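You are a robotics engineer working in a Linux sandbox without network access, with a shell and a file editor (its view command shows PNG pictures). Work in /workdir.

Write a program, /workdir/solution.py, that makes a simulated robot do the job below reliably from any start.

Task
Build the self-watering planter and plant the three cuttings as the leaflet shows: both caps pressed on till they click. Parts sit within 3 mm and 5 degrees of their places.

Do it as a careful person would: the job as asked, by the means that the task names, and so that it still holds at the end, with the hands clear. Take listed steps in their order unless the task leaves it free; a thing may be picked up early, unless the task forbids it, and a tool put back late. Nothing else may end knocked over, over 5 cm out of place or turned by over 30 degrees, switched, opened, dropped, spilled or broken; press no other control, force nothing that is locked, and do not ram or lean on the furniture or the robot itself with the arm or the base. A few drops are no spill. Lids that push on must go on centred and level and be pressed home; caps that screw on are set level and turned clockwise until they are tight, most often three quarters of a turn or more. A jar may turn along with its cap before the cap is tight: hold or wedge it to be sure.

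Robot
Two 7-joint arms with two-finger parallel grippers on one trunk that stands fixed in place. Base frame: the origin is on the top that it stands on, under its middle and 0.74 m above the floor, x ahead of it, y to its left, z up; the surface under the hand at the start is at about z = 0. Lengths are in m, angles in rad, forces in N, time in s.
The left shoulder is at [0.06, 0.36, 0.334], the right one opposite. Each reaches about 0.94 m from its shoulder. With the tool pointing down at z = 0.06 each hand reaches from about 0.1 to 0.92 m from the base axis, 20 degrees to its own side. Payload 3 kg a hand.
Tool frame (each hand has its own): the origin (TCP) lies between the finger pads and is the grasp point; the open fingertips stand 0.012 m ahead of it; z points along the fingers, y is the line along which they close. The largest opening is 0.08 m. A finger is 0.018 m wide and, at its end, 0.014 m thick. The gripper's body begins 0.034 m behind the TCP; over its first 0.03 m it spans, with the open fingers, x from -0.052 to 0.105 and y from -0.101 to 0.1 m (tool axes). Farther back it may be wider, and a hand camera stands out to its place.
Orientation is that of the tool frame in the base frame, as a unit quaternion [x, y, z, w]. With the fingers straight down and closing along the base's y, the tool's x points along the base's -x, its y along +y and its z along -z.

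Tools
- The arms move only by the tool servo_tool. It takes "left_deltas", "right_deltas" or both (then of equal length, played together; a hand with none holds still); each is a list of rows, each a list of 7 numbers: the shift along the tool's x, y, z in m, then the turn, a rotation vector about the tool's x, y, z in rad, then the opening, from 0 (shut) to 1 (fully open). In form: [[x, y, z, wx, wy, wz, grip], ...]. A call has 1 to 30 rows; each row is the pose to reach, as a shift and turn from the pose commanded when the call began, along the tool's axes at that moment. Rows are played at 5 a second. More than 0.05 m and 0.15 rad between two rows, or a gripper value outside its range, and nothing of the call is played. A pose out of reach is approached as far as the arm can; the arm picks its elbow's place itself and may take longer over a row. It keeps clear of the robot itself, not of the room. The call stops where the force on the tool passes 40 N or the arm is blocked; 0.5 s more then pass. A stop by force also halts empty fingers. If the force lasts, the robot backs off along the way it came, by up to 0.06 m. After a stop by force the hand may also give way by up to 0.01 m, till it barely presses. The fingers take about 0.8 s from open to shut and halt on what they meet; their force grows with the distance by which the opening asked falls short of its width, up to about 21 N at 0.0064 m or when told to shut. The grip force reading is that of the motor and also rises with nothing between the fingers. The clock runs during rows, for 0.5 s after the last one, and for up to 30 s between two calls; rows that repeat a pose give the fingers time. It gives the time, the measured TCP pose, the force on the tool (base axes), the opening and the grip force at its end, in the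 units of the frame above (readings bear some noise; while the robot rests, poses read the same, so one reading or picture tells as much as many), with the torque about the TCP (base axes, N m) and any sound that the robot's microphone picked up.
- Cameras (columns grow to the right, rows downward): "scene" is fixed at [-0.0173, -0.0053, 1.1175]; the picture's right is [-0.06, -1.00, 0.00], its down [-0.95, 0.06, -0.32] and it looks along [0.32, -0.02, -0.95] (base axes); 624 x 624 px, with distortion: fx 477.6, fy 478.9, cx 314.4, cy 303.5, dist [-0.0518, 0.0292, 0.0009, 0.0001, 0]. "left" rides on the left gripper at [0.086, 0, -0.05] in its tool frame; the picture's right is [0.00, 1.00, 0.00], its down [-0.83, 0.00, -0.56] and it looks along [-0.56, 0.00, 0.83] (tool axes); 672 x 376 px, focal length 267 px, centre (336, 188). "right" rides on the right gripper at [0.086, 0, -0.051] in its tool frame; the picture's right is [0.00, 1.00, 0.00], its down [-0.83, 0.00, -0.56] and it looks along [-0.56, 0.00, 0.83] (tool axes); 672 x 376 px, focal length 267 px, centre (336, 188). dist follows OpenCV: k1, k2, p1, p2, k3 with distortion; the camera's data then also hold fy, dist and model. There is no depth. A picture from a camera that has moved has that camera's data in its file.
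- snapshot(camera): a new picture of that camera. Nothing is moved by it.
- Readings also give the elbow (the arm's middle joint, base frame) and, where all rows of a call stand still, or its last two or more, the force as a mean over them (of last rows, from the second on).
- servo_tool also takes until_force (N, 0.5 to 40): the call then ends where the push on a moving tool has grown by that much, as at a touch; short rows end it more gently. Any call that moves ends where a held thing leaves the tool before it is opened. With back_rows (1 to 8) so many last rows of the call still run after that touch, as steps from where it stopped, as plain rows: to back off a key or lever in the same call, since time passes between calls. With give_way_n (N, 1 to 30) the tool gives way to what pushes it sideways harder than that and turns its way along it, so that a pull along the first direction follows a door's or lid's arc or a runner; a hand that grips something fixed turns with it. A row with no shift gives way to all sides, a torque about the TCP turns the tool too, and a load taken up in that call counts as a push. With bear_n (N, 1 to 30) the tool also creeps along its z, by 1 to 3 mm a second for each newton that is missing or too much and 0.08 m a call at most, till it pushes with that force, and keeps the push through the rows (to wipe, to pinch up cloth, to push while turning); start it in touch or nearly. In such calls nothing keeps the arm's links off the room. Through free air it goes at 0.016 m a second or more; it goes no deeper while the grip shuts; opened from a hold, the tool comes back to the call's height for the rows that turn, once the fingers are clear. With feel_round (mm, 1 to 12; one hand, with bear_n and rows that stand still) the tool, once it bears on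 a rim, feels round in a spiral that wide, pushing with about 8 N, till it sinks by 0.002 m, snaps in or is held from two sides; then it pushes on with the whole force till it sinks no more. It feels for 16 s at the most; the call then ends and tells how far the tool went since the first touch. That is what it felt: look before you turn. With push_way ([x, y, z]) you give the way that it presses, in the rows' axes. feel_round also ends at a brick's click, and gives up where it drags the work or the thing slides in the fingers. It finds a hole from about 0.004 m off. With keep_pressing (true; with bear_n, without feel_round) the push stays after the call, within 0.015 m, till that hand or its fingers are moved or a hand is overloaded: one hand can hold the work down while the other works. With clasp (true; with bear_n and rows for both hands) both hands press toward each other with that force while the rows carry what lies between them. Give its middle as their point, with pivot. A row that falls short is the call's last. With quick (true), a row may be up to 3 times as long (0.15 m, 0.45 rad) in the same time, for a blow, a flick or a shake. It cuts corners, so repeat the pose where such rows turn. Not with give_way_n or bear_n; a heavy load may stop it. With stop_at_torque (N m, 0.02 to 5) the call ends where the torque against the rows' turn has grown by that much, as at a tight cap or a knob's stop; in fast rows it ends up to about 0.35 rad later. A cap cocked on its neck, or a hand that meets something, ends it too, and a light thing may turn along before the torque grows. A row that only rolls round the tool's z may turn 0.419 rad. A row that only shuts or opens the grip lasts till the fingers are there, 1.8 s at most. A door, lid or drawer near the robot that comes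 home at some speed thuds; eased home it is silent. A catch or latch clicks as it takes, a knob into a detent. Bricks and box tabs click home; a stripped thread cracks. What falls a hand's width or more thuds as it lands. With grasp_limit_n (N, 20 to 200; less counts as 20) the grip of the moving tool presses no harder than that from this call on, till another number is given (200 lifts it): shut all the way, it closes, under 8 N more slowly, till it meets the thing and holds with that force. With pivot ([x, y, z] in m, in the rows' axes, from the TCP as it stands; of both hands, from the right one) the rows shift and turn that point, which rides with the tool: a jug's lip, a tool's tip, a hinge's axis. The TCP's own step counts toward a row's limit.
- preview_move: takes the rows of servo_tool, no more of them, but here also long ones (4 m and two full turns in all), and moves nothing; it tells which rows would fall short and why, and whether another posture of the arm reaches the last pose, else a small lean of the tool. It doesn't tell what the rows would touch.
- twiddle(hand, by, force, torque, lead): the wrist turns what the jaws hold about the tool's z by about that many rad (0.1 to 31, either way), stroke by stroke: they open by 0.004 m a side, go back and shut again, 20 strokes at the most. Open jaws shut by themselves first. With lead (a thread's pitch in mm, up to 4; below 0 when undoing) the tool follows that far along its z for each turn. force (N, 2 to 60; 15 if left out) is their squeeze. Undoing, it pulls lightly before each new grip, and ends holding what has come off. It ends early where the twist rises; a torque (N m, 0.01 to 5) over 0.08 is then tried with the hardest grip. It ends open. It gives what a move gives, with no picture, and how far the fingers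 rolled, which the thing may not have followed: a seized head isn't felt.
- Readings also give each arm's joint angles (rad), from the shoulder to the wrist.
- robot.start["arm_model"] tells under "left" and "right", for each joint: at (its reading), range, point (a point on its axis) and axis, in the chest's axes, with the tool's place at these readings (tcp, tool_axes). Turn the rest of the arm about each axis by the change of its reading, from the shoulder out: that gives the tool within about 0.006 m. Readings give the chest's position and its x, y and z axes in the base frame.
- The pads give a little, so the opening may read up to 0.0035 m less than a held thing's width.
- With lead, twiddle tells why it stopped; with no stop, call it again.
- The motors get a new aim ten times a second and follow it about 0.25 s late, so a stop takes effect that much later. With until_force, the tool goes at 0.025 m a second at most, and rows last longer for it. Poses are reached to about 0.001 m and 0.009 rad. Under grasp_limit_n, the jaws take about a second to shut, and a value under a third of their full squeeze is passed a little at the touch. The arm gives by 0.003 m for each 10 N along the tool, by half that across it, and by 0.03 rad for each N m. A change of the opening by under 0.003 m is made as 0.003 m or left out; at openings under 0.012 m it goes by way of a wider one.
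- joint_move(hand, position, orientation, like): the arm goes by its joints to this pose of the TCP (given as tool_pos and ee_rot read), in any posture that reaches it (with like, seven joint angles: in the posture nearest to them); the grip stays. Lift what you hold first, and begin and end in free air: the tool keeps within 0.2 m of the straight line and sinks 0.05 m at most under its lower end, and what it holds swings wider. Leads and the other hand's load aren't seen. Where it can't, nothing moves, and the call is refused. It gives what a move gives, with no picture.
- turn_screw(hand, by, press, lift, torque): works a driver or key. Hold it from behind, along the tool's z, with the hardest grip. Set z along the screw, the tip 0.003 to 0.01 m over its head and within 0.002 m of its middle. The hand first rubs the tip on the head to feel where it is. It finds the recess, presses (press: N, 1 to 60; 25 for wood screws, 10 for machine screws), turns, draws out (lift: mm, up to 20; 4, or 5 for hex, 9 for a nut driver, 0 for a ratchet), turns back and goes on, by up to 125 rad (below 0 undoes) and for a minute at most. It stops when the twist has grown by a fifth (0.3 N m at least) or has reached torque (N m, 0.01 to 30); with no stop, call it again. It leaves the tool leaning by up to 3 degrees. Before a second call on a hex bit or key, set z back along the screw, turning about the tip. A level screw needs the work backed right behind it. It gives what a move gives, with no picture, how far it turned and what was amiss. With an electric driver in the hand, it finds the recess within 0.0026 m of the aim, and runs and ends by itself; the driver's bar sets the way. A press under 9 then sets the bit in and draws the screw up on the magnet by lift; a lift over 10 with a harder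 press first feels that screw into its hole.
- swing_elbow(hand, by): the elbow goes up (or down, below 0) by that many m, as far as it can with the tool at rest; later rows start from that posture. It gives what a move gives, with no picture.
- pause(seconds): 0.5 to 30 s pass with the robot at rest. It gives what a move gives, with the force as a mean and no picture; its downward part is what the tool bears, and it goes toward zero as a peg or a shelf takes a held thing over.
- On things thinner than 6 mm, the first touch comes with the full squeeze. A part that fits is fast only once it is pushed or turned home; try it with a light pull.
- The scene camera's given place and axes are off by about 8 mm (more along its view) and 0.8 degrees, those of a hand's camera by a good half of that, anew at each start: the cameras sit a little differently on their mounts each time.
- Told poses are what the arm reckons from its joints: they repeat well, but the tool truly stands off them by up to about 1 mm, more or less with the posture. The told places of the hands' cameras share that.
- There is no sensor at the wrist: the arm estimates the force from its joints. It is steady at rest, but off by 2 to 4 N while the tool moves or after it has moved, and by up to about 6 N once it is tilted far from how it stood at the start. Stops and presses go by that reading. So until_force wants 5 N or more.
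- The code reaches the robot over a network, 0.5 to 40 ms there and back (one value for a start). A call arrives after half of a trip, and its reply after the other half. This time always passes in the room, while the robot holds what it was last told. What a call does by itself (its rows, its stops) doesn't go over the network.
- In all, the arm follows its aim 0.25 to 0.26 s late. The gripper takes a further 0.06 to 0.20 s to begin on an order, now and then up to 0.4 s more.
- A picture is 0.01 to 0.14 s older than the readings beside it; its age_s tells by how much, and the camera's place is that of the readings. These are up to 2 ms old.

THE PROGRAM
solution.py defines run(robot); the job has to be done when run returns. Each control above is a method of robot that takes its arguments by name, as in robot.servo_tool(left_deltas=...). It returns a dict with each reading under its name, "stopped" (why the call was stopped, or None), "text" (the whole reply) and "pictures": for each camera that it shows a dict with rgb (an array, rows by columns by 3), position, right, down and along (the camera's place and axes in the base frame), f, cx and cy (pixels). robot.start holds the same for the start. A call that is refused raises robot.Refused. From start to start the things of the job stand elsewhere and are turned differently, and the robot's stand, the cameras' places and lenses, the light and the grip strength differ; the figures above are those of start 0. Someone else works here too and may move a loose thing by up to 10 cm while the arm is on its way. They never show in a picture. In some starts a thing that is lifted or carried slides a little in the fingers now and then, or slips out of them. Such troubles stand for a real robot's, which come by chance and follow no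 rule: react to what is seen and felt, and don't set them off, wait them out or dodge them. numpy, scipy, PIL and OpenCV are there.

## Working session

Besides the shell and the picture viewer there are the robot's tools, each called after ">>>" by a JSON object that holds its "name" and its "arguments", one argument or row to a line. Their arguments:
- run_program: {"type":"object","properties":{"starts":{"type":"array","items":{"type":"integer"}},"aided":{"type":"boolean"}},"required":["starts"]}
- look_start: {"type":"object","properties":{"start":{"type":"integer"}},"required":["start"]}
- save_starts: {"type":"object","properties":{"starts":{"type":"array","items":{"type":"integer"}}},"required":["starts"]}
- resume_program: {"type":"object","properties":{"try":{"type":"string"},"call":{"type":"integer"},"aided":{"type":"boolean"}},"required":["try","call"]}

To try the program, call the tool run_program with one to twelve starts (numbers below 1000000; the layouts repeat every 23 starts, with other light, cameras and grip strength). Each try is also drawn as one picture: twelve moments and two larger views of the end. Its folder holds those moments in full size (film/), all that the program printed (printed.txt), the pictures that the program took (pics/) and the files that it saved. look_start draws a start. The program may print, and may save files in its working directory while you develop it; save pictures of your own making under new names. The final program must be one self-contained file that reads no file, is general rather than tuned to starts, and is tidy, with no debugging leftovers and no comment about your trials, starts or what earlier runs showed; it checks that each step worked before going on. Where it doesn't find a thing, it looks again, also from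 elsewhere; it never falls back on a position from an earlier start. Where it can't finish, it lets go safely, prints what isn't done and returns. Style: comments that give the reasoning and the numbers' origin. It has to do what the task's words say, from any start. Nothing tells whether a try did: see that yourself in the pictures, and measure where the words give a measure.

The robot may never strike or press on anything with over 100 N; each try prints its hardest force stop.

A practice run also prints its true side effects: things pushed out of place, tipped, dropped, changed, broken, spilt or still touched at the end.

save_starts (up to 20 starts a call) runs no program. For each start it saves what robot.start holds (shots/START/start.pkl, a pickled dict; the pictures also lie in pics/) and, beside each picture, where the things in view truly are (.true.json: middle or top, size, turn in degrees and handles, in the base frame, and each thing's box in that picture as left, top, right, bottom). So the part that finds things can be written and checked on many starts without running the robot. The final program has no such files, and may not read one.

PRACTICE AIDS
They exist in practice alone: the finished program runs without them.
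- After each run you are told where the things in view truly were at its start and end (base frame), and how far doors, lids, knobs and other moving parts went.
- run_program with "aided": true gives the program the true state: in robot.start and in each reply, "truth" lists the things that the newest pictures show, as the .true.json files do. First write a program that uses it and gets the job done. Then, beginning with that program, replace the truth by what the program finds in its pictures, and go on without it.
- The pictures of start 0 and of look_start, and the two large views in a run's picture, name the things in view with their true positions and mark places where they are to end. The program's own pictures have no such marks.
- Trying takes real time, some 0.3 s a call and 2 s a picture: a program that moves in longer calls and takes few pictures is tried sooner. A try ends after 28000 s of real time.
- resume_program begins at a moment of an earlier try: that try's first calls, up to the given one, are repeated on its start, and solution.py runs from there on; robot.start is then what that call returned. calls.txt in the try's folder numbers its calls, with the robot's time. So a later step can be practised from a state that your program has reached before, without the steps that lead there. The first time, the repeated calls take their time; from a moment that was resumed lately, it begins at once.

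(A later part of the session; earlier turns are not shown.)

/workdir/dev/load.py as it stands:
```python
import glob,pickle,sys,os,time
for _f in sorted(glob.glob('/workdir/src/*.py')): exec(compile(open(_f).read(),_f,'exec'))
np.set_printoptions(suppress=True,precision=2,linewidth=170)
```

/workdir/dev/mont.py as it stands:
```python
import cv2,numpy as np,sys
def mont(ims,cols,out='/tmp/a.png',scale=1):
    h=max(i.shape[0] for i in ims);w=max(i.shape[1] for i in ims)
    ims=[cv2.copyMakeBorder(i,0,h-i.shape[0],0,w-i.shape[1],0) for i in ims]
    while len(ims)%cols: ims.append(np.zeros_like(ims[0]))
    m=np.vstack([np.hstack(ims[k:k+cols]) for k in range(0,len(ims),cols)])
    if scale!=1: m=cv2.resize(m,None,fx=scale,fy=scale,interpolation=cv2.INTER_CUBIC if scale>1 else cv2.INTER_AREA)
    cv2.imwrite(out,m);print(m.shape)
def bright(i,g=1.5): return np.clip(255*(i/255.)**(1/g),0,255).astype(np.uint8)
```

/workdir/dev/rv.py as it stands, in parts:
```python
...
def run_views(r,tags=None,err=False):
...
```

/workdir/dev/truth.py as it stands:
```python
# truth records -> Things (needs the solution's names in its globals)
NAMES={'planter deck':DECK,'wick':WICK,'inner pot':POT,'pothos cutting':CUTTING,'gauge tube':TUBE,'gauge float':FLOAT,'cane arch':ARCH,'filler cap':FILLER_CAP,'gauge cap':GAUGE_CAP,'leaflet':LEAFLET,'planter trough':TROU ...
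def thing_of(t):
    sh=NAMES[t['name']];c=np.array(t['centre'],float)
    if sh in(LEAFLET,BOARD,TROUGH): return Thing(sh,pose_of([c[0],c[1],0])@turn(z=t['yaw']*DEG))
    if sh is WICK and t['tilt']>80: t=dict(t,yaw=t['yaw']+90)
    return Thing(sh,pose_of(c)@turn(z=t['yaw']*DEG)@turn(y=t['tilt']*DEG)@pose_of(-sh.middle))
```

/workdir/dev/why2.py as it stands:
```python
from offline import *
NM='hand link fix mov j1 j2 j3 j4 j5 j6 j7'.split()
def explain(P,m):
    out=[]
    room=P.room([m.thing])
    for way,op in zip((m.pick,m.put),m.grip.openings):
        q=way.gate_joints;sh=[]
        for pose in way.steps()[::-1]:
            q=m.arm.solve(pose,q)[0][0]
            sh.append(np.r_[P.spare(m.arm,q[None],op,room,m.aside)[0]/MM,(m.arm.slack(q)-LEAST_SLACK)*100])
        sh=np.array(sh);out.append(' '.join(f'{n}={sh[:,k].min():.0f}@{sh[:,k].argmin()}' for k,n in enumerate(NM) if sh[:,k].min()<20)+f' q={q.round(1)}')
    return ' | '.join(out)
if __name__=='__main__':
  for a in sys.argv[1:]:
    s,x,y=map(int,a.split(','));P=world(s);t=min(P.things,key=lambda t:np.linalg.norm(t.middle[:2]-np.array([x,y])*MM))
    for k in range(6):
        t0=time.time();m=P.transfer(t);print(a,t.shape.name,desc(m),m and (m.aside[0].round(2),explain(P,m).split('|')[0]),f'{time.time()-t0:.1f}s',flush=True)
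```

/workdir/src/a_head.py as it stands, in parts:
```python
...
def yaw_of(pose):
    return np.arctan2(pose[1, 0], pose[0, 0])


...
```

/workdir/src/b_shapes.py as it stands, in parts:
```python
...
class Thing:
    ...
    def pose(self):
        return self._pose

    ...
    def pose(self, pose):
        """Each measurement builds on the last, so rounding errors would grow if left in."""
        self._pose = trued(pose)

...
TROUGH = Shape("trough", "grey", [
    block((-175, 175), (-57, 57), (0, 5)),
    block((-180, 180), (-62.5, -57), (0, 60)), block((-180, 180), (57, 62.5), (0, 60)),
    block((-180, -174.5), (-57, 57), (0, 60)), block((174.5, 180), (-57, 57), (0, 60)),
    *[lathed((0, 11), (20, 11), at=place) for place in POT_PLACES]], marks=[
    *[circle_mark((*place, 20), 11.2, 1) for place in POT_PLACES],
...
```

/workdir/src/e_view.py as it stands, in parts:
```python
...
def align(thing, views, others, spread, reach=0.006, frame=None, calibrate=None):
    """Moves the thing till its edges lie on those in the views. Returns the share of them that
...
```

```bash
cd /workdir && ./py - <<'E'
import json
for t in json.load(open('shots/219/pics/000_scene.true.json')):
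    if t['name'] in('trough','deck') or 'trough' in t['name']: print(t)
E
grep -n "calib" runs/035_start219/log.txt; ./py - <<'E'
import sys; sys.path.insert(0,'/workdir/dev')
from rv import *
d=pickle.load(open('/workdir/runs/035_start219/dev.pkl','rb'))
last=None
for e in d['views']:
    r=[(n,p) for n,p,f,h in e['things'] if n in('trough','deck')]
    s=' '.join('%s %s %.2f'%(n,(p[:3,3]*1000).round(1),np.degrees(np.arctan2(p[1,0],p[0,0]))) for n,p in r)
    if s!=last: print(e['n'],e['tag'],s)
    last=s
E
```

```text
52:[82s #78] calib 0.95 [array([ 2.2, -2. , -4.1]), array([-3.1, -0.7,  0.2])] [295.2   0.5   0. ]
9 survey 
82 inspect cutting trough [295.2   0.5   0. ] -89.89 deck [543.3 412.4   0. ] 72.27
239 hover wick trough [293.5   1.5   0. ] -89.55 deck [543.3 412.4   0. ] 72.27
246 left wick trough [293.4   1.4   0. ] -89.54 deck [543.3 412.4   0. ] 72.27
272 hover wick trough [293.6   0.5   0. ] -89.52 deck [543.3 412.4   0. ] 72.27
279 left wick trough [293.6   0.8   0. ] -89.57 deck [543.3 412.4   0. ] 72.27
342 hover wick trough [293.1   1.2   0. ] -89.51 deck [543.3 412.4   0. ] 72.27
359 pick deck trough [293.1   1.6   0. ] -89.39 deck [543.3 412.4   0. ] 72.27
361 pick deck trough [293.1   1.6   0. ] -89.39 deck [543.1 412.    0. ] 72.43
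364 pick deck trough [293.1   1.6   0. ] -89.39 deck [542.9 412.1   0. ] 72.43
367 lifted deck trough [293.1   1.6   0. ] -89.39 deck [542.9 412.1   0. ] 72.44
374 hover deck trough [293.1   1.6   0. ] -89.39 deck [542.6 411.9  43.9] 72.72
376 hover deck trough [293.1   1.6   0. ] -89.39 deck [293.2   2.1  75.1] -89.35
383 left deck trough [293.1   1.6   0. ] -89.39 deck [293.1   1.7  53. ] -89.39
392 pick filler cap trough [293.2   2.1   0. ] -89.37 deck [293.2   2.1  53. ] -89.37
408 hover filler cap trough [293.4   2.   -0. ] -89.41 deck [293.4   2.   53. ] -89.41
416 left filler cap trough [293.3   2.1  -0. ] -89.41 deck [293.3   2.1  53. ] -89.41
447 hover pot trough [293.9   2.1  -0. ] -89.24 deck [293.9   2.1  53. ] -89.24
454 left pot trough [294.    2.1  -0. ] -89.19 deck [294.    2.1  53. ] -89.19
478 hover pot trough [293.3   2.   -0. ] -89.28 deck [293.3   2.   53. ] -89.28
485 left pot trough [293.3   2.1  -0. ] -89.29 deck [293.3   2.1  53. ] -89.29
509 hover pot trough [293.1   2.1  -0. ] -89.30 deck [293.1   2.1  53. ] -89.30
516 left pot trough [293.   2.  -0.] -89.28 deck [293.   2.  53.] -89.28
540 hover gauge tube trough [292.8   1.7  -0. ] -89.27 deck [292.8   1.7  53. ] -89.27
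547 left gauge tube trough [292.7   1.7  -0. ] -89.27 deck [292.7   1.7  53. ] -89.27
690 hover cane arch trough [293.9   1.3  -0. ] -89.35 deck [293.9   1.3  53. ] -89.35
697 left cane arch trough [294.    1.2  -0. ] -89.31 deck [294.    1.2  53. ] -89.31
728 hover cane arch trough [293.9   1.2  -0. ] -89.25 deck [293.9   1.2  53. ] -89.25
735 left cane arch trough [294.2   1.1  -0. ] -89.26 deck [294.2   1.1  53. ] -89.26
760 hover cutting trough [293.7   1.1  -0. ] -89.25 deck [293.7   1.1  53. ] -89.25
767 left cutting trough [293.7   1.   -0. ] -89.25 deck [293.7   1.   53. ] -89.25
797 hover cutting trough [294.3   0.8  -0. ] -89.23 deck [294.3   0.8  53. ] -89.23
804 left cutting trough [294.    1.3  -0. ] -89.22 deck [294.    1.3  53. ] -89.22
828 hover cutting trough [294.    1.5  -0. ] -89.26 deck [294.    1.5  53. ] -89.26
835 left cutting trough [294.    1.3  -0. ] -89.29 deck [294.    1.3  53. ] -89.29Traceback (most recent call last):
  File "<stdin>", line 3, in <module>
TypeError: string indices must be integers, not 'str'
```

```bash
cd /workdir && head -c 1200 shots/219/pics/000_scene.true.json; echo; sed -n 140,160p runs/035_start219/log.txt | cut -c1-200; sed -n 50,140p runs/035_start219/log.txt | grep "PLAN\|STOP\|TROUB\|MISS"
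```

```text
{"time_s": 0.0, "things": [{"name": "planter deck", "centre": [0.543, 0.412, 0.018], "size": [0.36, 0.125, 0.036], "yaw": 72.0, "tilt": 0, "foot_top_z": [0.0, 0.036], "box": [69, 203, 195, 266]}, {"name": "wick", "centre": [0.494, -0.19, 0.018], "size": [0.012, 0.012, 0.036], "yaw": 94.0, "tilt": 0, "foot_top_z": [0.0, 0.036], "box": [380, 232, 387, 244]}, {"name": "inner pot", "centre": [0.413, 0.136, 0.02], "size": [0.056, 0.056, 0.04], "yaw": 47.0, "tilt": 0, "foot_top_z": [0.0, 0.04], "box": [216, 256, 243, 283]}, {"name": "pothos cutting", "centre": [0.513, -0.381, 0.06], "size": [0.074, 0.04, 0.12], "yaw": -124.0, "tilt": 0, "foot_top_z": [0.0, 0.12], "box": [461, 207, 494, 240]}, {"name": "wick", "centre": [0.511, -0.145, 0.018], "size": [0.012, 0.012, 0.036], "yaw": 81.0, "tilt": 0, "foot_top_z": [0.0, 0.036], "box": [359, 225, 366, 236]}, {"name": "inner pot", "centre": [0.449, 0.044, 0.02], "size": [0.056, 0.056, 0.04], "yaw": -97.0, "tilt": 0, "foot_top_z": [0.0, 0.04], "box": [260, 241, 288, 268]}, {"name": "pothos cutting", "centre": [0.442, -0.117, 0.06], "size": [0.074, 0.04, 0.12], "yaw": -61.0, "tilt": 0, "foot_top_z": [0.0, 0.12], "box": [340, 239, 366, 270]}, {"n
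[313s #223]   measure wick 0.90 88 0.8877976 [-0.3 -0.2 -0.2] err None
[313s #223]   measure wick 0.92 154 0.88832146 [ 0.2  0.1 -0.3] err None
[317s #226]   measure wick 0.87 286 0.889539 [ 0.  -0.1 -0.2] err None
[319s #227]   width 10.80
[321s #229]   hold 0.50 0.92 59 [-0.1 -0.3  0. ] [ 0.4 -0.6  0.1] err None
[321s #229]   hold 3.00 0.93 60 [-1.  -0.3  0.6] [ 0.4 -0.3  0.4] err None
[321s #229]   hold 7.00 0.95 59 [-2.3 -0.1  1.2] [0.4 0.8 1.1] err None
[330s #234]   arrived 1 [-0.4 -0.3 -0. ] 0.40
[332s #237]   hold 0.50 0.88 60 [-0.   0.   0.1] [ 0.1 -0.2  0. ] err None
[332s #237]   hold 3.00 0.93 60 [-0.8  0.1  0.5] [0.1 0.2 0.2] err None
[332s #237]   hold 7.00 0.98 59 [-1.9  0.2  1. ] [0.2 1.2 0.1] err None
[332s #237]   measure trough 0.85 241 0.8442245 [-1.7  1.   0.4] err None
[335s #239]   hold 0.50 0.92 59 [-0.   0.1  0. ] [ 0.1 -0.1  0. ] err None
[335s #239]   hold 3.00 0.59 70 [ 1.6 -0.  -1. ] [ 0.5  3.4 -0.4] err None
[335s #239]   hold 7.00 0.79 70 [ 6.4 -0.2 -3.7] [ 1.   6.4 -2.9] err None
[335s #239]   measure trough 0.79 57 0.8379436 [-0.1 -0.1  0.2] err None
[338s #241]   fed True [ 0.7  0.3 10.8] [ 2.3  1.1 -0.3]
[342s #242] STOP servo_tool stopped in row 3 (right hand): it sank and bears again, or is held from two sides; the commanded pose is now the measured one
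[342s #242]   felt [ 0.1 -0.7 -0.4] [0.5 0.6 0.1]
[348s #246]   sits wick 0.93 55 0.86992854 [ 0.3 -0.5 -0.9] 0.04 err None
[348s #246]   TRUE None 0.52
[291s #214] PLAN wick right [ 511.4 -144.    18. ] g 0 p7y6 p7y-138 0.25 True
```

```bash
cd /workdir && ./py - <<'E'
import json
for t in json.load(open('shots/219/pics/000_scene.true.json'))['things']:
    if 'trough' in t['name'] or 'board' in t['name']: print(t)
E
cat runs/035_start219/calls.txt | sed -n 1,3p; ls runs/035_start219/film
```

```text
1 1.3 s joint_move
2 2.4 s servo_tool
3 3.3 s joint_move
00_0s.png
01_34s.png
02_114s.png
03_163s.png
04_229s.png
05_321s.png
06_520s.png
07_712s.png
08_878s.png
09_1027s.png
10_1279s.png
11_1441s.png
```

```bash
cd /workdir && ./py - <<'E'
import json
for c in('scene','left','right'):
  for t in json.load(open(f'shots/219/pics/000_{c}.true.json'))['things']:
    print(c,t['name'],t['centre'],t['yaw'])
E
```

```text
scene planter deck [0.543, 0.412, 0.018] 72.0
scene wick [0.494, -0.19, 0.018] 94.0
scene inner pot [0.413, 0.136, 0.02] 47.0
scene pothos cutting [0.513, -0.381, 0.06] -124.0
scene wick [0.511, -0.145, 0.018] 81.0
scene inner pot [0.449, 0.044, 0.02] -97.0
scene pothos cutting [0.442, -0.117, 0.06] -61.0
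scene wick [0.256, -0.195, 0.017] 103.0
scene inner pot [0.133, -0.033, 0.02] -47.0
scene pothos cutting [0.311, -0.49, 0.06] 133.0
scene gauge tube [0.153, -0.248, 0.048] -10.0
scene gauge float [0.235, -0.39, 0.058] -90.0
scene cane arch [0.415, -0.282, 0.092] -90.0
scene cane arch [0.415, -0.407, 0.092] -90.0
scene filler cap [0.201, 0.421, 0.01] 136.0
scene gauge cap [0.188, 0.124, 0.015] 59.0
left planter deck [0.543, 0.412, 0.018] 72.0
left wick [0.494, -0.19, 0.018] 94.0
left inner pot [0.413, 0.136, 0.02] 47.0
left pothos cutting [0.513, -0.381, 0.06] -124.0
left wick [0.511, -0.145, 0.018] 81.0
left inner pot [0.449, 0.044, 0.02] -97.0
left pothos cutting [0.442, -0.117, 0.06] -61.0
left wick [0.256, -0.195, 0.017] 103.0
left inner pot [0.133, -0.033, 0.02] -47.0
left pothos cutting [0.311, -0.49, 0.06] 133.0
left gauge tube [0.153, -0.248, 0.048] -10.0
left gauge float [0.235, -0.39, 0.058] -90.0
left cane arch [0.415, -0.282, 0.092] -90.0
left cane arch [0.415, -0.407, 0.092] -90.0
left filler cap [0.201, 0.421, 0.01] 136.0
left gauge cap [0.188, 0.124, 0.015] 59.0
right planter deck [0.543, 0.412, 0.018] 72.0
right wick [0.494, -0.19, 0.018] 94.0
right inner pot [0.413, 0.136, 0.02] 47.0
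right pothos cutting [0.513, -0.381, 0.06] -124.0
right wick [0.511, -0.145, 0.018] 81.0
right inner pot [0.449, 0.044, 0.02] -97.0
right pothos cutting [0.442, -0.117, 0.06] -61.0
right wick [0.256, -0.195, 0.017] 103.0
right inner pot [0.133, -0.033, 0.02] -47.0
right pothos cutting [0.311, -0.49, 0.06] 133.0
right gauge tube [0.153, -0.248, 0.048] -10.0
right gauge float [0.235, -0.39, 0.058] -90.0
right cane arch [0.415, -0.282, 0.092] -90.0
right cane arch [0.415, -0.407, 0.092] -90.0
right filler cap [0.201, 0.421, 0.01] 136.0
right gauge cap [0.188, 0.124, 0.015] 59.0
```

```bash
cd /workdir && ./py - <<'E'
import sys; sys.path.insert(0,'/workdir/dev')
from rv import *
for D in sorted(glob.glob('/workdir/runs/0[23][459]_start*')):
    if not os.path.exists(D+'/dev.pkl'): continue
    d=pickle.load(open(D+'/dev.pkl','rb'))
    P=[(e['tag'],p) for e in d['views'] for n,p,f,h in e['things'] if n=='trough']
    if not P: continue
    f=lambda p:np.array([p[0,3]*1000,p[1,3]*1000,np.degrees(np.arctan2(p[1,0],p[0,0]))])
    w=[f(p) for t,p in P if t=='left wick'];l=[f(p) for t,p in P if t in('left pot','left cutting')]
    if w and l: print(D[-12:],f(P[0][1]).round(1),(np.mean(w,0)-f(P[0][1])).round(1),(np.mean(l,0)-f(P[0][1])).round(1))
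E
```

```text
/024_start25 [295.8 199.6 -90.1] [ 0.4 -0.4 -0.1] [ 0.  -0.6 -0.2]
/024_start30 [296.1 100.5 -89.9] [-0.5  0.2 -0.1] [-2.   0.5  0.1]
/024_start32 [ 245.6 -100.1  -90.1] [-0.3 -0.4 -0. ] [ 0.7 -0.8 -0. ]
/024_start33 [294.8 199.3 -90.1] [0.1 0.6 0.1] [0.6 0.8 0.1]
/024_start34 [294.6  99.9 -90.1] [-0.3 -0.7  0. ] [-1.3 -0.6  0.1]
/024_start37 [295.9 100.2 -90.1] [ 0.  -0.8  0. ] [-0. -1.  0.]
/024_start38 [ 295.1 -200.2  -90.2] [-0.  -0.3 -0. ] [ 0.3 -0.7  0.2]
034_start207 [295.  100.6 -89.9] [0.5 0.1 0. ] [ 0.5  0.9 -0.1]
034_start208 [295. 200. -90.] [ 0.1 -0.6 -0. ] [ 0.6 -0.3  0. ]
034_start209 [294.7 199.7 -90.3] [-0.5 -0.2 -0.1] [ 0.2 -0.   0.1]
034_start210 [ 295.2 -100.3  -90. ] [-0.6 -0.2  0. ] [-0.7 -1.3  0. ]
034_start211 [293.7  99.8 -90. ] [0.1 0.  0. ] [ 0.  -0.6 -0.2]
034_start212 [294.3 100.1 -90.2] [ 0.4 -0.3 -0. ] [-0.6 -1.  -0. ]
034_start213 [294.8 101.  -90.1] [ 0.3 -0.7 -0. ] [ 1.  -0.1  0. ]
034_start214 [295.6  99.2 -90. ] [-0.5  0.  -0. ] [ 0.7 -0.2 -0. ]
035_start215 [294.9  -0.1 -90.2] [-0.3 -0.5 -0. ] [ 0.  -0.6 -0.2]
035_start216 [246.2 -99.2 -90. ] [-0.5 -0.2  0.1] [-0.2  0.6  0.1]
035_start217 [294.4 200.2 -90.2] [-0.1 -0.4 -0. ] [-0.4  0.3 -0.1]
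035_start218 [295.1 100.4 -89.9] [ 0.7 -0.2  0. ] [0.9 1.2 0. ]
035_start219 [295.2   0.5 -89.9] [-1.8  0.6  0.3] [-1.5  1.1  0.6]
035_start220 [294.7 100.6 -90.2] [ 0.5 -0.2 -0.1] [0.8 0.2 0.1]
035_start221 [295.6 100.3 -90. ] [-0.1 -0.5 -0. ] [0.3 0.5 0.1]
035_start222 [ 294.2 -199.9  -90. ] [0.5 0.3 0. ] [ 0.2 -0.1  0.2]
```

```bash
cd /workdir && cat dev/rv.py; cat dev/fromrun.py | head -40; sed -n 52,139p runs/035_start219/log.txt | grep -v "arrived\|view cost" | cut -c1-160
```

```text
# load the views of a run
from load import *
from mont import *
from oldviews import draw,ortho
exec(open('/workdir/dev/truth.py').read())
SH={s.name:s for s in NAMES.values()}
class FA:
    def __init__(s,side): s.side=side;s.gains=np.ones(3,np.float32);s.camera_error=np.eye(4);s.width=.08;s.pose=np.eye(4);s.hold=np.eye(4);s.mount=pose_of([.0863,.0003,-.0506],np.array([[0,1,0],[-.8261,0,-.5635],[-.5635,0,.8261]]).T)
def rundir(r): return glob.glob(f"/workdir/runs/{int(r):03d}_*" if isinstance(r,int) else f"/workdir/runs/{r[0]:03d}_start{r[1]}")[0]
def run_views(r,tags=None,err=False):
    D=rundir(r);d=pickle.load(open(D+'/dev.pkl','rb'));A={s:FA(s) for s in('left','right')};V=[]
    F=sorted((f for f in glob.glob(D+'/pics/*.png') if not os.path.basename(f).startswith('000') and 'scene' not in f),key=lambda f:int(os.path.basename(f).split('_')[0]))[-len(d['views']):]
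    for e,f in zip(d['views'],F):
        if tags and not any(t in e['tag'] for t in tags): continue
        a=A[e['side']];a.width=e['width'];a.hold=e['hold'];a.mount=e.get('mount',a.mount)
        if err: a.camera_error=e['err']
        if 'gains' in e: a.gains=e['gains']
        pic=dict(e['pic'],rgb=cv2.imread(f)[...,::-1].copy())
        v=View(a,pic,e['balls'],e['held'] and Thing(SH[e['held']],np.eye(4)));v.e=e;v.tag=e['tag'];v.n=e['n'];V.append(v)
        v.things=[]
        for n,p,f,h in e['things']: t=Thing(SH[n],p);t.fitted=f;t.held=h;v.things.append(t)
    return V,A,[thing_of(t) for t in d['truth']]
# planner for the map as it was at a view of a run
from rv import *
from offline import FR,desc,pit
from why2 import explain
import offline
def planner_at(run,n):
    V,A,T=run_views(run);v=min(V,key=lambda v:abs(v.n-n))
    r=FR();r.start=pickle.load(open(f'/workdir/shots/{run[1]%23}/start.pkl','rb'))
    arms=[Arm(r,'left'),Arm(r,'right')];P=Planner(arms);P.things=v.things
    tb=[l for l in open(rundir(run)+'/log.txt') if '] table' in l][0]
    P.table=np.array(tb.split('table')[1].strip(' []\n').split(),float).reshape(2,2)*MM;P.fence=P.table+[[-.35,-.15],[.025,.15]]
    for a in arms:a.joints=P.rest(a)
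    return P
[82s #78] calib 0.95 [array([ 2.2, -2. , -4.1]), array([-3.1, -0.7,  0.2])] [295.2   0.5   0. ]
[82s #78] find parts board [ 331. -344.   15.] True 2.19/0.63@330,-344,15/0 2.08/0.57@330,-344,15/0 None
[82s #78] find deck [543. 412.  18.] True 2.14/0.57@543,412,18/0 1.64/0.57@543,412,18/0 None
[82s #78] find leaflet [640. -14. 132.] True 1.92/0.65@640,-13,132/0 1.84/0.61@640,-13,132/0 None
[82s #78] find cane arch [ 415. -282.   92.] True 1.85/0.48@415,-281,92/0 1.80/0.44@415,-406,92/0 None
[82s #78] find cane arch [ 415. -407.   92.] True 1.75/0.42@415,-406,92/0 None
[82s #78] find pot [450.  45.  20.] True 2.09/0.58@449,44,20/0 1.99/0.53@413,136,20/0 None
[82s #78] find pot [414. 136.  20.] True 2.00/0.54@413,136,20/0 1.95/0.50@133,-32,20/0 None
[82s #78] find pot [133. -33.  20.] True 1.96/0.50@133,-32,20/0 1.45/0.49@136,-31,33/139 None
[82s #78] find gauge tube [ 153. -248.   48.] True 2.04/0.55@153,-247,47/0 1.82/0.45@153,-247,47/0 None
[82s #78] find gauge float [ 236. -390.   58.] True 1.64/0.32@235,-390,57/0 1.60/0.31@235,-390,57/0 None
[82s #78] find filler cap [201. 421.  10.] True 1.98/0.56@200,421,10/0 1.90/0.56@201,419,10/178 None
[82s #78] find cutting [ 443. -114.   60.] False 1.79/0.41@442,-114,60/0 1.73/0.39@515,-379,60/0 None
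[82s #78] find cutting [ 516. -379.   60.] False 1.76/0.40@515,-379,60/0 1.68/0.37@311,-491,60/0 None
[82s #78] find cutting [ 312. -492.   60.] False 1.70/0.37@311,-491,60/0 None
[82s #78] find wick [ 494. -189.   18.] True 2.21/0.65@494,-188,18/0 2.19/0.64@511,-144,18/0 None
[82s #78] find wick [ 511. -144.   18.] True 2.19/0.64@511,-144,18/0 2.16/0.64@511,-144,18/178 None
[82s #78] find wick [ 257. -196.   18.] False 1.47/0.37@256,-196,18/155 1.46/0.35@256,-196,18/154 None
[82s #78] find gauge cap [189. 124.  15.] False 1.84/0.42@188,124,15/89 1.66/0.42@188,123,15/89 None
[137s #97]   posture right [ 4.9 -0.1 -5.   0.  -0.4 -0.1  0.2] [ 0.5 -0.   0.   2.7 -0.   0.5  0.2]
[138s #99] inspect cutting 5 [ 443. -114.   60.] 1.72/0.40@442,-114,60/0 None
[141s #100]   posture right [ 19.6  -0.2 -19.9   0.1  -0.5  -0.1   0.2] [-0.  -0.   0.   2.6 -0.   0.6 -0.4]
[144s #103]   posture right [ 10.5   0.1 -10.5  -0.1   0.5   0.1  -0.6] [ 0.1  0.  -0.2  2.6 -0.   0.6 -1. ]
[152s #111]   posture right [-8.9  0.   9.   0.1 -0.4 -0.2  0.3] [ 0.1  0.   0.   2.5  0.   0.7 -3. ]
[163s #118]   posture right [-6.1  0.   6.2  0.   0.1  0.1  0.1] [ 0.  -0.   0.   2.6 -0.2  0.5  1. ]
[164s #120] inspect cutting 5 [ 515. -379.   60.] 1.88/0.45@515,-379,60/0 None
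[194s #144] inspect cutting 5 [ 312. -491.   60.] 1.73/0.40@311,-491,60/0 None
[233s #172] inspect wick 5 [ 257. -194.   17.] 1.57/0.45@256,-194,17/39 1.56/0.44@256,-194,17/39 None
[254s #187]   posture left [-5.4  0.1  5.7 -0.   1.4 -0.3 -1.5] [ 1.  -0.1  0.   2.8 -0.4  0.6  0.3]
[291s #214] inspect gauge cap 7 [189. 125.  15.] 1.77/0.41@188,125,15/90 1.34/0.41@187,123,15/90 None
[291s #214] PLAN wick right [ 511.4 -144.    18. ] g 0 p7y6 p7y-138 0.25 True
[312s #221]   measure wick 0.94 66 0.88865554 [-0.8 -0.5 -0.1] err None
[312s #221]   measure wick 0.94 66 0.8885612 [-0.  -0.  -0.1] err None
```

```bash
cd /workdir && export OMP_NUM_THREADS=1 && ./py - <<'E'
import sys; sys.path.insert(0,'/workdir/dev')
from rv import *
V,A,T=run_views((35,219),err=False)
d=pickle.load(open('/workdir/runs/035_start219/dev.pkl','rb'))
ref=[v for v in V if v.tag=='inspect cutting'][0]
for s in A: A[s].camera_error=[e['err'] for e in d['views'] if e['side']==s][-1]
V,A,T=run_views((35,219))
for s in A: A[s].camera_error=[e['err'] for e in d['views'] if e['side']==s][-1]
p0=[t for t in ref.things if t.shape is TROUGH][0].pose
for v in V:
    if v.n>345: break
    t=Thing(TROUGH,p0);ot=[x for x in ref.things if x.shape is not TROUGH]
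    for r in (.006,.003): s,c=align(t,[v],ot,[.002,.002,.0005,0,0,.012],r)
    if c>250: print(v.n,v.tag,v.e['side'],round(s,2),c,(t.pose[:3,3]*1000).round(1),round(np.degrees(yaw_of(t.pose)),2))
E
```

```text
(no output)
```

```bash
cd /workdir && export OMP_NUM_THREADS=1 && cat > /tmp/t1.py <<'E'
import sys; sys.path.insert(0,'/workdir/dev')
from rv import *
d=pickle.load(open('/workdir/runs/035_start219/dev.pkl','rb'))
V,A,T=run_views((35,219))
ref=[v for v in V if v.tag=='inspect cutting'][0]
for s in A: A[s].camera_error=[e['err'] for e in d['views'] if e['side']==s][-1]
p0=[t for t in ref.things if t.shape is TROUGH][0].pose
for v in V:
    if v.n>345: break
    t=Thing(TROUGH,p0);ot=[x for x in ref.things if x.shape is not TROUGH]
    for r in (.006,.003): s,c=align(t,[v],ot,[.002,.002,.0005,0,0,.012],r)
    print(v.n,v.tag,v.e['side'],round(s,2),c,(t.pose[:3,3]*1000).round(1),round(np.degrees(yaw_of(t.pose)),2))
E
./py /tmp/t1.py 2>&1 | awk '$0!~/ 0.0 0 /' | head -70
```

```text
12 survey left 0.95 241 [296.2  -0.1  -0.2] -89.89
15 survey left 1.0 241 [295.7   0.4  -0.2] -89.87
25 survey right 0.95 230 [295.4   0.8   0.1] -89.93
28 survey right 0.97 241 [295.5   0.3   0.1] -89.94
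37 survey right 0.94 81 [294.9   0.5  -0. ] -90.04
44 survey left 1.0 83 [296.7   0.1   0. ] -89.94
48 calib left 0.96 241 [294.9   0.5  -0.4] -89.88
51 calib left 0.96 241 [295.3   0.6  -0.3] -89.87
54 calib left 0.97 241 [295.1   0.7   0.3] -89.82
58 calib left 0.94 235 [295.2   0.3  -0.1] -89.87
61 calib left 0.96 241 [295.4   0.1  -0.2] -89.84
65 calib right 0.96 241 [295.2   0.3  -0.1] -89.94
68 calib right 0.94 241 [295.3   0.5  -0.2] -89.91
71 calib right 0.93 237 [295.4   0.5  -0.1] -89.92
75 calib right 0.98 241 [295.4   0.4   0.2] -89.88
78 calib right 0.93 241 [295.1   0.5  -0.2] -89.96
82 inspect cutting right 0.85 188 [295.4   0.3   0.3] -89.83
86 inspect cutting right 0.88 188 [295.5   0.6   0.3] -89.95
90 inspect cutting right 0.87 159 [295.5   1.    0.2] -89.97
113 inspect cutting right 0.98 99 [294.7   1.2   0.1] -89.99
127 inspect cutting right 0.74 127 [294.6   3.1   0.6] -89.82
130 inspect cutting right 0.99 159 [294.7   1.    0.1] -89.98
152 inspect wick right 0.94 77 [295.3   0.5   0.1] -89.77
156 inspect wick right 0.94 159 [295.4   0.2   0.2] -89.85
160 inspect wick right 0.77 188 [295.2   0.9  -0.1] -89.92
167 inspect wick left 0.87 82 [294.7   0.6  -0.3] -90.05
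172 inspect wick left 0.67 55 [294.2   0.3  -0.2] -89.93
183 inspect gauge cap left 0.78 101 [295.5   0.5  -0.2] -90.05
190 inspect gauge cap left 0.87 126 [293.5   1.9  -0. ] -89.37
193 inspect gauge cap left 0.89 85 [293.5   1.3  -0. ] -89.36
198 inspect gauge cap left 0.86 96 [293.2   1.3  -0.1] -89.43
214 inspect gauge cap right 0.78 241 [293.3   1.7  -0.1] -89.41
237 hover wick right 0.86 241 [293.5   1.6   0.4] -89.52
239 hover wick right 0.77 57 [293.4   1.4   0.2] -89.53
246 left wick right 0.72 223 [293.6   1.3   0.4] -89.47
270 hover wick right 0.98 112 [293.6   0.5  -0.2] -89.52
272 hover wick right 0.94 93 [293.6   0.8  -0.2] -89.59
279 left wick right 0.76 106 [293.7   0.5  -0.1] -89.57
290 pick wick left 0.8 150 [293.1   1.7   0.4] -89.57
292 pick wick left 0.85 53 [293.1   2.6   0.5] -89.81
340 hover wick left 0.62 152 [292.9   1.3   0. ] -89.41
```

```bash
cd /workdir && sed -n '/#183\]/,/#198\]/p' runs/035_start219/log.txt | cut -c1-200; awk '$1>=180 && $1<=192' runs/035_start219/calls.txt; cat dev/around.sh; cat dev/r_run.py | head -80
```

```text
[248s #183]   view cost 1.11
[254s #187]   posture left [-5.4  0.1  5.7 -0.   1.4 -0.3 -1.5] [ 1.  -0.1  0.   2.8 -0.4  0.6  0.3]
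[256s #188]   arrived 2 [ 3.5 -0.6  1.7] 0.67
[257s #190]   view cost 1.04
[259s #191]   arrived 1 [ 0.2  0.3 -0.4] 0.46
[260s #193]   view cost 1.52
[266s #196]   arrived 2 [-0.2 -0.  -0.7] 0.23
[267s #198]   view cost 2.07
180 245.1 s joint_move
181 246.9 s joint_move
182 248.1 s servo_tool
183 248.1 s snapshot
184 249.8 s joint_move
185 251.2 s joint_move
186 252.8 s joint_move
187 254.5 s joint_move
188 256.1 s joint_move
189 257.3 s servo_tool
190 257.3 s snapshot
191 259.1 s joint_move
192 260.2 s servo_tool
#!/bin/bash
# dev/around.sh run start from to
awk -F'#' -v a=$3 -v b=$4 '{split($2,x,"]"); if (x[1]+0>=a && x[1]+0<=b) print}' /workdir/runs/$1_start$2/log.txt | sed 's/ err None//' | cut -c1-${5:-200}
_run = run
def run(robot):
    t0 = time.process_time()
    try: _run(Spy(robot))
    except Exception: note(traceback.format_exc()); print(Dev.lines[-1][-900:])
    note('cpu', time.process_time() - t0, 'MB', Dev.mem()); dump()
```

```bash
cd /workdir && sed -n 1,330p src/d_plan.py
```

```text
# ----------------------------------------------------------------------------- planning

# The least gap to other things for each box of the hand. The fingers work close to things by
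# nature and are placed most exactly, so what they have to spare counts two or three times.
HAND_GAPS = np.array([1, 1, 2, 2, 4, 4, 4, 4, 4]) * MM
HAND_WEIGHTS = np.array([3, 3, 2, 2, 1, 1, 1, 1, 1])
LINK_GAP = 0.01
SELF_GAP = 0.022        # the controller falls short of poses where the robot is nearer to itself
# What should be left to spare beyond that, for each kind of gap (see Planner.spare).
LIKED_SPARE = np.array([12, 30, 20, 20]) * MM
# How far each joint stays from the ends of its range. Near those of the wrist the controller
# swings the elbow far out, so they are given a wide berth.
LEAST_SLACK = np.array([0.1, 0.1, 0.1, 0.03, 0.2, 0.12, 0.2])
LIKED_SLACK = np.array([0.4, 0.4, 0.4, 0.2, 0.8, 0.4, 0.7])
UNFIT = 100             # added to the cost of a plan that breaks one of these limits
EASY = 3.0              # a plan that costs no more than this is not worth a detour
DOUBTFUL = 12.0         # one that costs more than this is likely to fail
HOVER = 0.015           # a part is first measured this far over all that is round its place
LATTICE_CORNER, LATTICE_STEP, LATTICE_SIZE = np.array([-110, -130, -190]) * MM, 0.002, (126, 131, 118)


def fixed_balls(arms):
    """Balls (x, y, z, radius) for the arms' feet and columns, the camera post and its bracket;
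    and those from which SELF_GAP is to be kept. As preview_move tells, the controller stays
    0.1 m from a foot's axis in front and 0.11 m at its sides, but pays no heed to the bracket,
    where 4 mm will do."""
    column = [*[[0, 0, z, 60] for z in (150, 185, 220, 260)],
              *[[x, y, 30, 60] for x in (-40, -100) for y in (-40, 40)]]
    feet = [[0, 0, 20, 78], [0, 0, 60, 72], [0, 0, 110, 66]], [[-12, 0, z, 92] for z in (20, 60, 110)]
    bracket = np.array([[0, 0, 10, 50], [0, 0, 60, 40], *[[x, 0, 110, 30] for x in (-80, -40, 0, 20, 45)]])
    post = np.array([[-0.15 * (z - 50), 0, z, 30] for z in range(150, 950, 40)])
    return [np.vstack([*(np.array(foot + column) * MM + [*arm.base, 0] for arm in arms),
                       (bracket - [0, 0, 0, less]) * MM, post * MM]) for foot, less in zip(feet, (0, 18))]


def box_distance(low, high, x, y, z):
    """How far points lie outside a box; below 0 inside."""
    beyond = [np.abs(v - (a + b) / 2) - (b - a) / 2 for v, a, b in zip((x, y, z), low, high)]
    return (np.sqrt(sum(np.maximum(v, 0) ** 2 for v in beyond))
            + np.minimum(np.maximum(np.maximum(beyond[0], beyond[1]), beyond[2]), 0))


def inside(area, points):
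    """How far the points lie within an area (least and greatest x and y)."""
    return np.minimum(points[..., :2] - area[0], area[1] - points[..., :2]).min(-1)


@lru_cache(maxsize=8)
def hand_lattice(opening_mm):
    """What the hand has to spare against a point, for a lattice of points in the tool frame."""
    axes = np.ix_(*(corner + LATTICE_STEP * np.arange(size)
                    for corner, size in zip(LATTICE_CORNER, LATTICE_SIZE)))
    spare = np.full(LATTICE_SIZE, 0.03, np.float32)
    for low, high, least, weight in zip(*hand_boxes(opening_mm * MM), HAND_GAPS, HAND_WEIGHTS):
        distance = box_distance(low, high, *axes)
        np.minimum(spare, weight * (distance - least), out=spare, casting="unsafe")
    return spare


def hand_to_table(poses, opening):
    """What the hand has to spare against the table, at each tool pose. The table's height is
    known best of all, so this counts three times."""
    lows, highs = hand_boxes(opening)
    heights = (poses[:, None, 2, 3] + poses[:, 2, :3] @ (lows + highs).T / 2
               - np.abs(poses[:, 2, :3]) @ (highs - lows).T / 2)
    return 3 * ((heights - HAND_GAPS) * HAND_WEIGHTS).min(1)


def hand_to_points(poses, opening, points):
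    """What the hand has to spare against the points, at each tool pose."""
    lattice, spare = hand_lattice(round(opening / MM)), np.full(len(poses), 0.03)
    to_cells = (pose_of(LATTICE_STEP / 2 - LATTICE_CORNER) @ inverse(poses) / LATTICE_STEP).astype(np.float32)
    hearts = poses[:, :3, 3] - 0.07 * poses[:, :3, 2]       # all of the hand lies within 0.15 m
    points = points[((points > hearts.min(0) - 0.15) & (points < hearts.max(0) + 0.15)).all(1)]
    for first in range(0, len(poses) if len(points) else 0, 16):
        batch = to_cells[first:first + 16]
        cells = (batch[:, :3, :3] @ points.T.astype(np.float32) + batch[:, :3, 3:]).astype(np.int32)
        spare[first:first + 16] = lattice.take(
            np.ravel_multi_index(cells.swapaxes(0, 1), LATTICE_SIZE, mode="clip")).min(1)
    return spare


def hand_to_balls(poses, opening, balls):
    """The gap between the hand and the nearest ball, at each tool pose."""
    local = (balls[..., :3] - poses[:, None, :3, 3]) @ poses[:, :3, :3]
    k, i = np.nonzero(np.linalg.norm(local + [0, 0, 0.07], axis=2) < 0.3)
    radii = np.broadcast_to(balls[..., 3], local.shape[:2])[k, i]
    gaps = np.full(len(poses), 0.07)
    for low, high in zip(*hand_boxes(opening)):
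        np.minimum.at(gaps, k, box_distance(low, high, *local[k, i].T) - radii)
    return gaps


def strain(*shares, unfit=UNFIT):
    """What it costs each plan to have only these shares of the room that it would like to spare."""
    shares = np.column_stack(shares)
    worst = shares.min(1)
    return 2 * ((1 - shares.clip(-3, 1)) ** 2).sum(1) + (worst < 0) * (unfit - 10 * worst)


def cheapest(plans):
    return min(filter(None, plans), key=lambda plan: plan.cost, default=None)


class Place:
    """Where a thing is or is to go: its pose, how far straight up it has to be lifted from there,
    and in how many ways it may be turned about the vertical (0: any)."""

    def __init__(self, pose, lift=PICK_LIFT, turns=1, spot=False):
        self.pose, self.lift, self.turns = pose, lift, turns
        self.spot = spot        # a free spot of the table, where it may not have room every way round

    def turned(self, shape, shares):
        """Its poses for these shares of a full turn."""
        shares = np.floor(shares * self.turns) / self.turns if self.turns else shares
        middle = placed(self.pose, shape.middle)
        return moved(turns_about(2, 2 * np.pi * shares) @ moved(self.pose, -middle), middle)

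    def nearest(self, shape, pose):
        """Of its poses, the one that is turned least from this."""
        poses = self.turned(shape, np.arange(1440) / 1440)
        return poses[np.sum(poses[:, :3, :3] * pose[:3, :3], (1, 2)).argmax()]


class Push(Place):
    """Where the gauge tube hangs upright just over the table and just behind a thing, to push that
    along by shift."""

    def __init__(self, thing, shift):
        self.thing, self.shift = thing, shift
        corners = placed(thing.pose, thing.shape.corners)
        behind = ((corners - thing.middle) @ unit(shift)).min() - TUBE.radius - 0.002
        foot = thing.middle * [1, 1, 0] + behind * unit(shift) + 0.004 * UP
        super().__init__(pose_of(foot), corners[:, 2].max() + HOVER, 0)


class Way:
    """A checked way for a hand: in along its fingers from a gate in free air, then straight down
    to the goal. gate_joints is the arm's posture at the gate."""

    def __init__(self, goal, lift, gate_joints=None, cost=0.0):
        self.goal, self.lift, self.gate_joints, self.cost = goal, lift, gate_joints, cost
        self.above = moved(goal, lift * UP)
        self.gate = self.above @ pose_of([0, 0, -0.05])

    def steps(self):
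        """Poses along the way, from the goal outward."""
        rises = np.linspace(0, self.lift, int(self.lift / 0.035) + 2)
        return [*(moved(self.goal, rise * UP) for rise in rises), (self.above + self.gate) / 2, self.gate]


class Transfer:
    """One hand's plan for taking a thing by a grip and putting it in a place, while the other arm
    waits in the posture aside. hold is the thing's pose in the tool frame."""

    def __init__(self, thing, grip, hold, arm, aside, pick, put, place, cost):
        self.thing, self.grip, self.hold, self.arm, self.aside = thing, grip, hold, arm, aside
        self.pick, self.put, self.place, self.cost = pick, put, place, cost


class Planner:
    """Knows what stands where, and finds grips and ways that touch nothing else."""

    def __init__(self, arms):
        self.arms = arms
        self.things = []
        self.fixed, self.guarded = fixed_balls(arms)
        self.random = np.random.default_rng(0)
        self.tried = []     # (arm, tool pose) that came to nothing since a part was last set down
        # Until the table's edges are seen, the arms stay about where they start.
        self.fence = np.array([[-0.45, -0.62], [0.73, 0.7]])
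        self.table = np.array([[0, -0.4], [0.7, 0.4]])

    def other(self, arm):
        return self.arms[1 - self.arms.index(arm)]

    def all(self, shape):
        return [thing for thing in self.things if thing.shape is shape]

    def rest(self, arm, work=()):
        """The posture in which an arm waits: its hand high over its foot, above all that the
        other does. Its shoulder stands out sideways, so where the work is near its foot, it faces
        the other arm's wrist there; only roughly, so that it need not move for each new part."""
        bearing = 0.0
        for point in sorted(work, key=lambda point: np.linalg.norm((point - arm.base)[:2]))[:1]:
            x, y, _ = point + 0.1 * unit(self.other(arm).base - point) - arm.base
            if np.linalg.norm((point - arm.base)[:2]) < 0.35:
                bearing = np.clip(0.35 * round(np.arctan2(y, x) / 0.35), -1.4, 1.4)
        return arm.posture(pose_of(arm.base) @ turn(z=bearing) @ tool_pose([0.3, 0, 0.72]))[0][0]

    def room(self, without=(), added=()):
        """A search tree of points on the things."""
        things = [thing for thing in self.things if thing not in without and not thing.held]
        points = np.vstack([[[0, 0, 9]], *(placed(thing.pose, thing.shape.skin) for thing in [*things, *added])])
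        return cKDTree(points[points[:, 2] > 0.002], balanced_tree=False)

    def spare(self, arm, joints, opening, room, aside):
        """For each posture, what there is to spare between hand and room, links and room, arm and
        the robot's fixed parts, arm and the robot's moving parts. The other arm is in the posture
        aside."""
        poses, balls = arm.link_balls(joints)
        hand_spare = np.minimum(hand_to_points(poses, opening, room.data), hand_to_table(poses, opening))

        links, radii = balls[:, 4:], Arm.BALLS[4:]      # from the elbow on
        to_things = room.query(links, distance_upper_bound=0.11)[0]
        link_gap = (np.minimum.reduce([to_things, inside(self.fence, links), links[..., 2]]) - radii).min(1)
        palms = poses[:, :3, 3] - 0.07 * poses[:, :3, 2]        # the hand is a ball of 0.1 m here
        link_gap = np.minimum(link_gap, inside(self.fence, palms) - 0.1)

        def gap_to(robot):
            apart = cdist(links.reshape(-1, 3), robot[:, :3]).reshape(len(links), len(radii), -1)
            return np.minimum((apart - robot[:, 3] - radii[:, None]).min((1, 2)),
                              hand_to_balls(poses, opening, robot))

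        other_pose, other_balls = self.other(arm).link_balls(aside)
        other_hand = placed(other_pose[0], [[0, y, -0.06] for y in (-0.06, 0, 0.06)]
                            + [[0.07, 0, -0.06], [0, 0, -0.02]])
        other = np.vstack([np.c_[other_balls[0], Arm.BALLS], np.c_[other_hand, np.full(5, 0.07)]])
        upper_arm = np.dstack([balls[:, :4], np.tile(Arm.BALLS[:4], (len(balls), 1))])
        folded = np.linalg.norm(balls[:, 8:, None] - balls[:, None, :2], axis=3)    # wrist to shoulder
        moving_gap = np.minimum.reduce([gap_to(other), hand_to_balls(poses, opening, upper_arm),
                                        (folded - Arm.BALLS[:2] - Arm.BALLS[8:, None]).min((1, 2))])
        return np.c_[hand_spare, link_gap - LINK_GAP, gap_to(self.guarded) - SELF_GAP, moving_gap - SELF_GAP]

    def load_gaps(self, points, room):
        """The gap between what is carried (a row of points for each pose) and all else."""
        to_robot = (cdist(points.reshape(-1, 3), self.fixed[:, :3]) - self.fixed[:, 3]).min(1)
        to_things = room.query(points, distance_upper_bound=0.04)[0]
        return np.minimum.reduce([to_robot.reshape(to_things.shape), to_things,
                                  inside(self.fence, points), points[..., 2]]).min(1)

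    def load_costs(self, shape, poses, room, on_table=False):
        """What it costs to have a thing of this shape at each of the poses, clear of all else. On
        the table, it is judged just over it and has to be within its edges."""
        skin = shape.sparse_skin[:200 if shape.large else 40]
        points = skin @ poses[:, :3, :3].swapaxes(1, 2) + poses[:, None, :3, 3]
        gaps = self.load_gaps(points + on_table * HOVER * UP, room)
        if on_table:
            gaps = np.minimum(2 * gaps - 0.006, inside(self.table, points).min(1) / 2)
        return strain((gaps - 0.006) / 0.015)

    # -- grips

    def path_costs(self, arm, path, swings, opening, room, aside):
        """The costs of a batch of short paths (a list of batches of tool poses), and the postures
        at their ends."""
        joints, reached = arm.posture(path[0], swings)
        shares = np.full((len(joints), 11), np.inf)
        for poses in path:
            joints, there = arm.solve(poses, joints, rounds=4)
            reached &= there
            shares = np.minimum(shares, np.c_[self.spare(arm, joints, opening, room, aside) / LIKED_SPARE,
                                              (arm.slack(joints) - LEAST_SLACK) / (LIKED_SLACK - LEAST_SLACK)])
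        # The controller keeps the robot off itself, so a way that may be a little too tight for it
        # does no harm. That, and what has failed before, is tried only if all else is much worse.
        doubts = -shares[:, 2:4].clip(-0.6, 0)
        shares[:, 2:4] += doubts
        repeats = sum((np.linalg.norm(path[0][:, :3, 3] - pose[:3, 3], axis=1) < 0.08)
                      & (np.sum(path[0][:, :3, :3] * pose[:3, :3], (1, 2)) > 1 + 2 * np.cos(0.6))
                      for user, pose in self.tried if user is arm)
        return (strain(shares) + 2 * UNFIT * ~reached + 0.4 * np.abs(swings) + 20 * doubts.sum(1) + 2 * repeats
                + 2 * (np.abs(joints[:, 0]) - 1.8).clip(0)                  # an arm turned backward
                + (0.9 - joints[:, 3]).clip(0)                              # an arm stretched out
                + 0.02 * np.abs(joints[:, 6] - arm.joints[6])), joints      # a long turn of the wrist

    def best_way(self, arm, goals, lift, opening, thing, aside, costs=0.0):
        """The cheapest Way to one of these tool poses at the thing, or None."""
        ways, room = [], self.room([thing])
        for swing in (0, -0.5, 0.5, -1, 1):
            more, joints = self.path_costs(arm, Way(goals, lift).steps(), swing, opening, room, aside)
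            more += costs
            best = more.argmin()
            ways += [Way(goals[best], lift, joints[best], more[best])] * bool(more[best] < UNFIT)
        return cheapest(ways)

    def poke(self, thing):
        """The arm, its Way and the other arm's posture for pressing on the middle of the thing's
        top with shut fingers. Best they stand upright; where they lean, their lower edge presses."""
        top = placed(thing.pose, thing.shape.height * UP)
        yaws, pitches = np.mgrid[0:360:15, -45:46:15].reshape(2, -1) * DEG
        goals = np.array([tool_pose(top, yaw, pitch) @ pose_of([0.009 * np.sign(pitch), 0, -FINGERTIP])
                          for yaw, pitch in zip(yaws, pitches)])
        asides = [self.rest(self.other(arm), [top]) for arm in self.arms]
        ways = [self.best_way(arm, goals, 0.01, 0.0, thing, aside, 3 * np.abs(pitches))
                for arm, aside in zip(self.arms, asides)]
        if not any(ways):
            raise Trouble(f"no hand gets onto the {thing.shape.name}")
        best = ways.index(cheapest(ways))
        return self.arms[best], ways[best], asides[best]

    def way_down(self, arm, place):
        """The Way by which the arm brings its load to the place as it holds it now, or None."""
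        poses = place.turned(arm.load.shape, np.arange(72) / 72)
        costs = self.load_costs(arm.load.shape, poses, self.room(), True) if place.spot else 0.0
        return self.best_way(arm, poses @ inverse(arm.hold), place.lift, arm.grip.openings[1], arm.load,
                             self.other(arm).joints, costs)

    def allows(self, pose, opening):
        """Whether a hand with this pose is clear of things and table, if only just."""
        return min(hand_to_points(pose[None], opening, self.room().data)[0],
                   hand_to_table(pose[None], opening)[0] / 2) > -0.006

    def transfer(self, thing, place=None, start=None, without=(), added=(), enough=1.5):
        """The cheapest Transfer of the thing from start (where it is, if left out) to the place,
        or None. With no place it is only picked up. The search ends at a cost that is enough."""
        shape, ends = thing.shape, [start or Place(thing.pose, thing.lift), *([place] if place else [])]
        around = self.room([thing, *without], added)
        best = None
        for grip in shape.grips:
            search = GripSearch(self, thing, grip, ends, around)
            for arm in sorted(self.arms, key=lambda arm: search.reach(arm)):
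                if best and best.cost < enough + grip.cost:
                    return best
                best = cheapest([best, search.best(arm, enough)])
        return best

    def free_spots(self, thing, away_from=()):
        """Roomy spots on the table, within easy reach, to set the thing down on; the best first."""
        xs, ys = (np.arange(low + 0.08, high - 0.08, 0.02) for low, high in self.table.T)
        spots = np.array([[x, y, 0] for x in xs for y in ys])
        room = np.minimum(cKDTree(self.room([thing]).data[1:, :2]).query(spots[:, :2])[0], inside(self.table, spots))
        reach = np.array([np.linalg.norm(spots - arm.base, axis=1) for arm in self.arms])
        usable = (room > thing.shape.width / 2 + 0.015) & (reach.min(0) > 0.2) & (spots[:, 0] > 0.15)
        for point in away_from:
            usable &= np.linalg.norm(spots[:, :2] - point[:2], axis=1) > 0.16
        merit = ((room - thing.shape.radius).clip(max=0.1) - 0.1 * (reach.max(0) - 0.65).clip(0)
                 - 0.5 * (0.34 - reach.min(0)).clip(0))
        found = []
```

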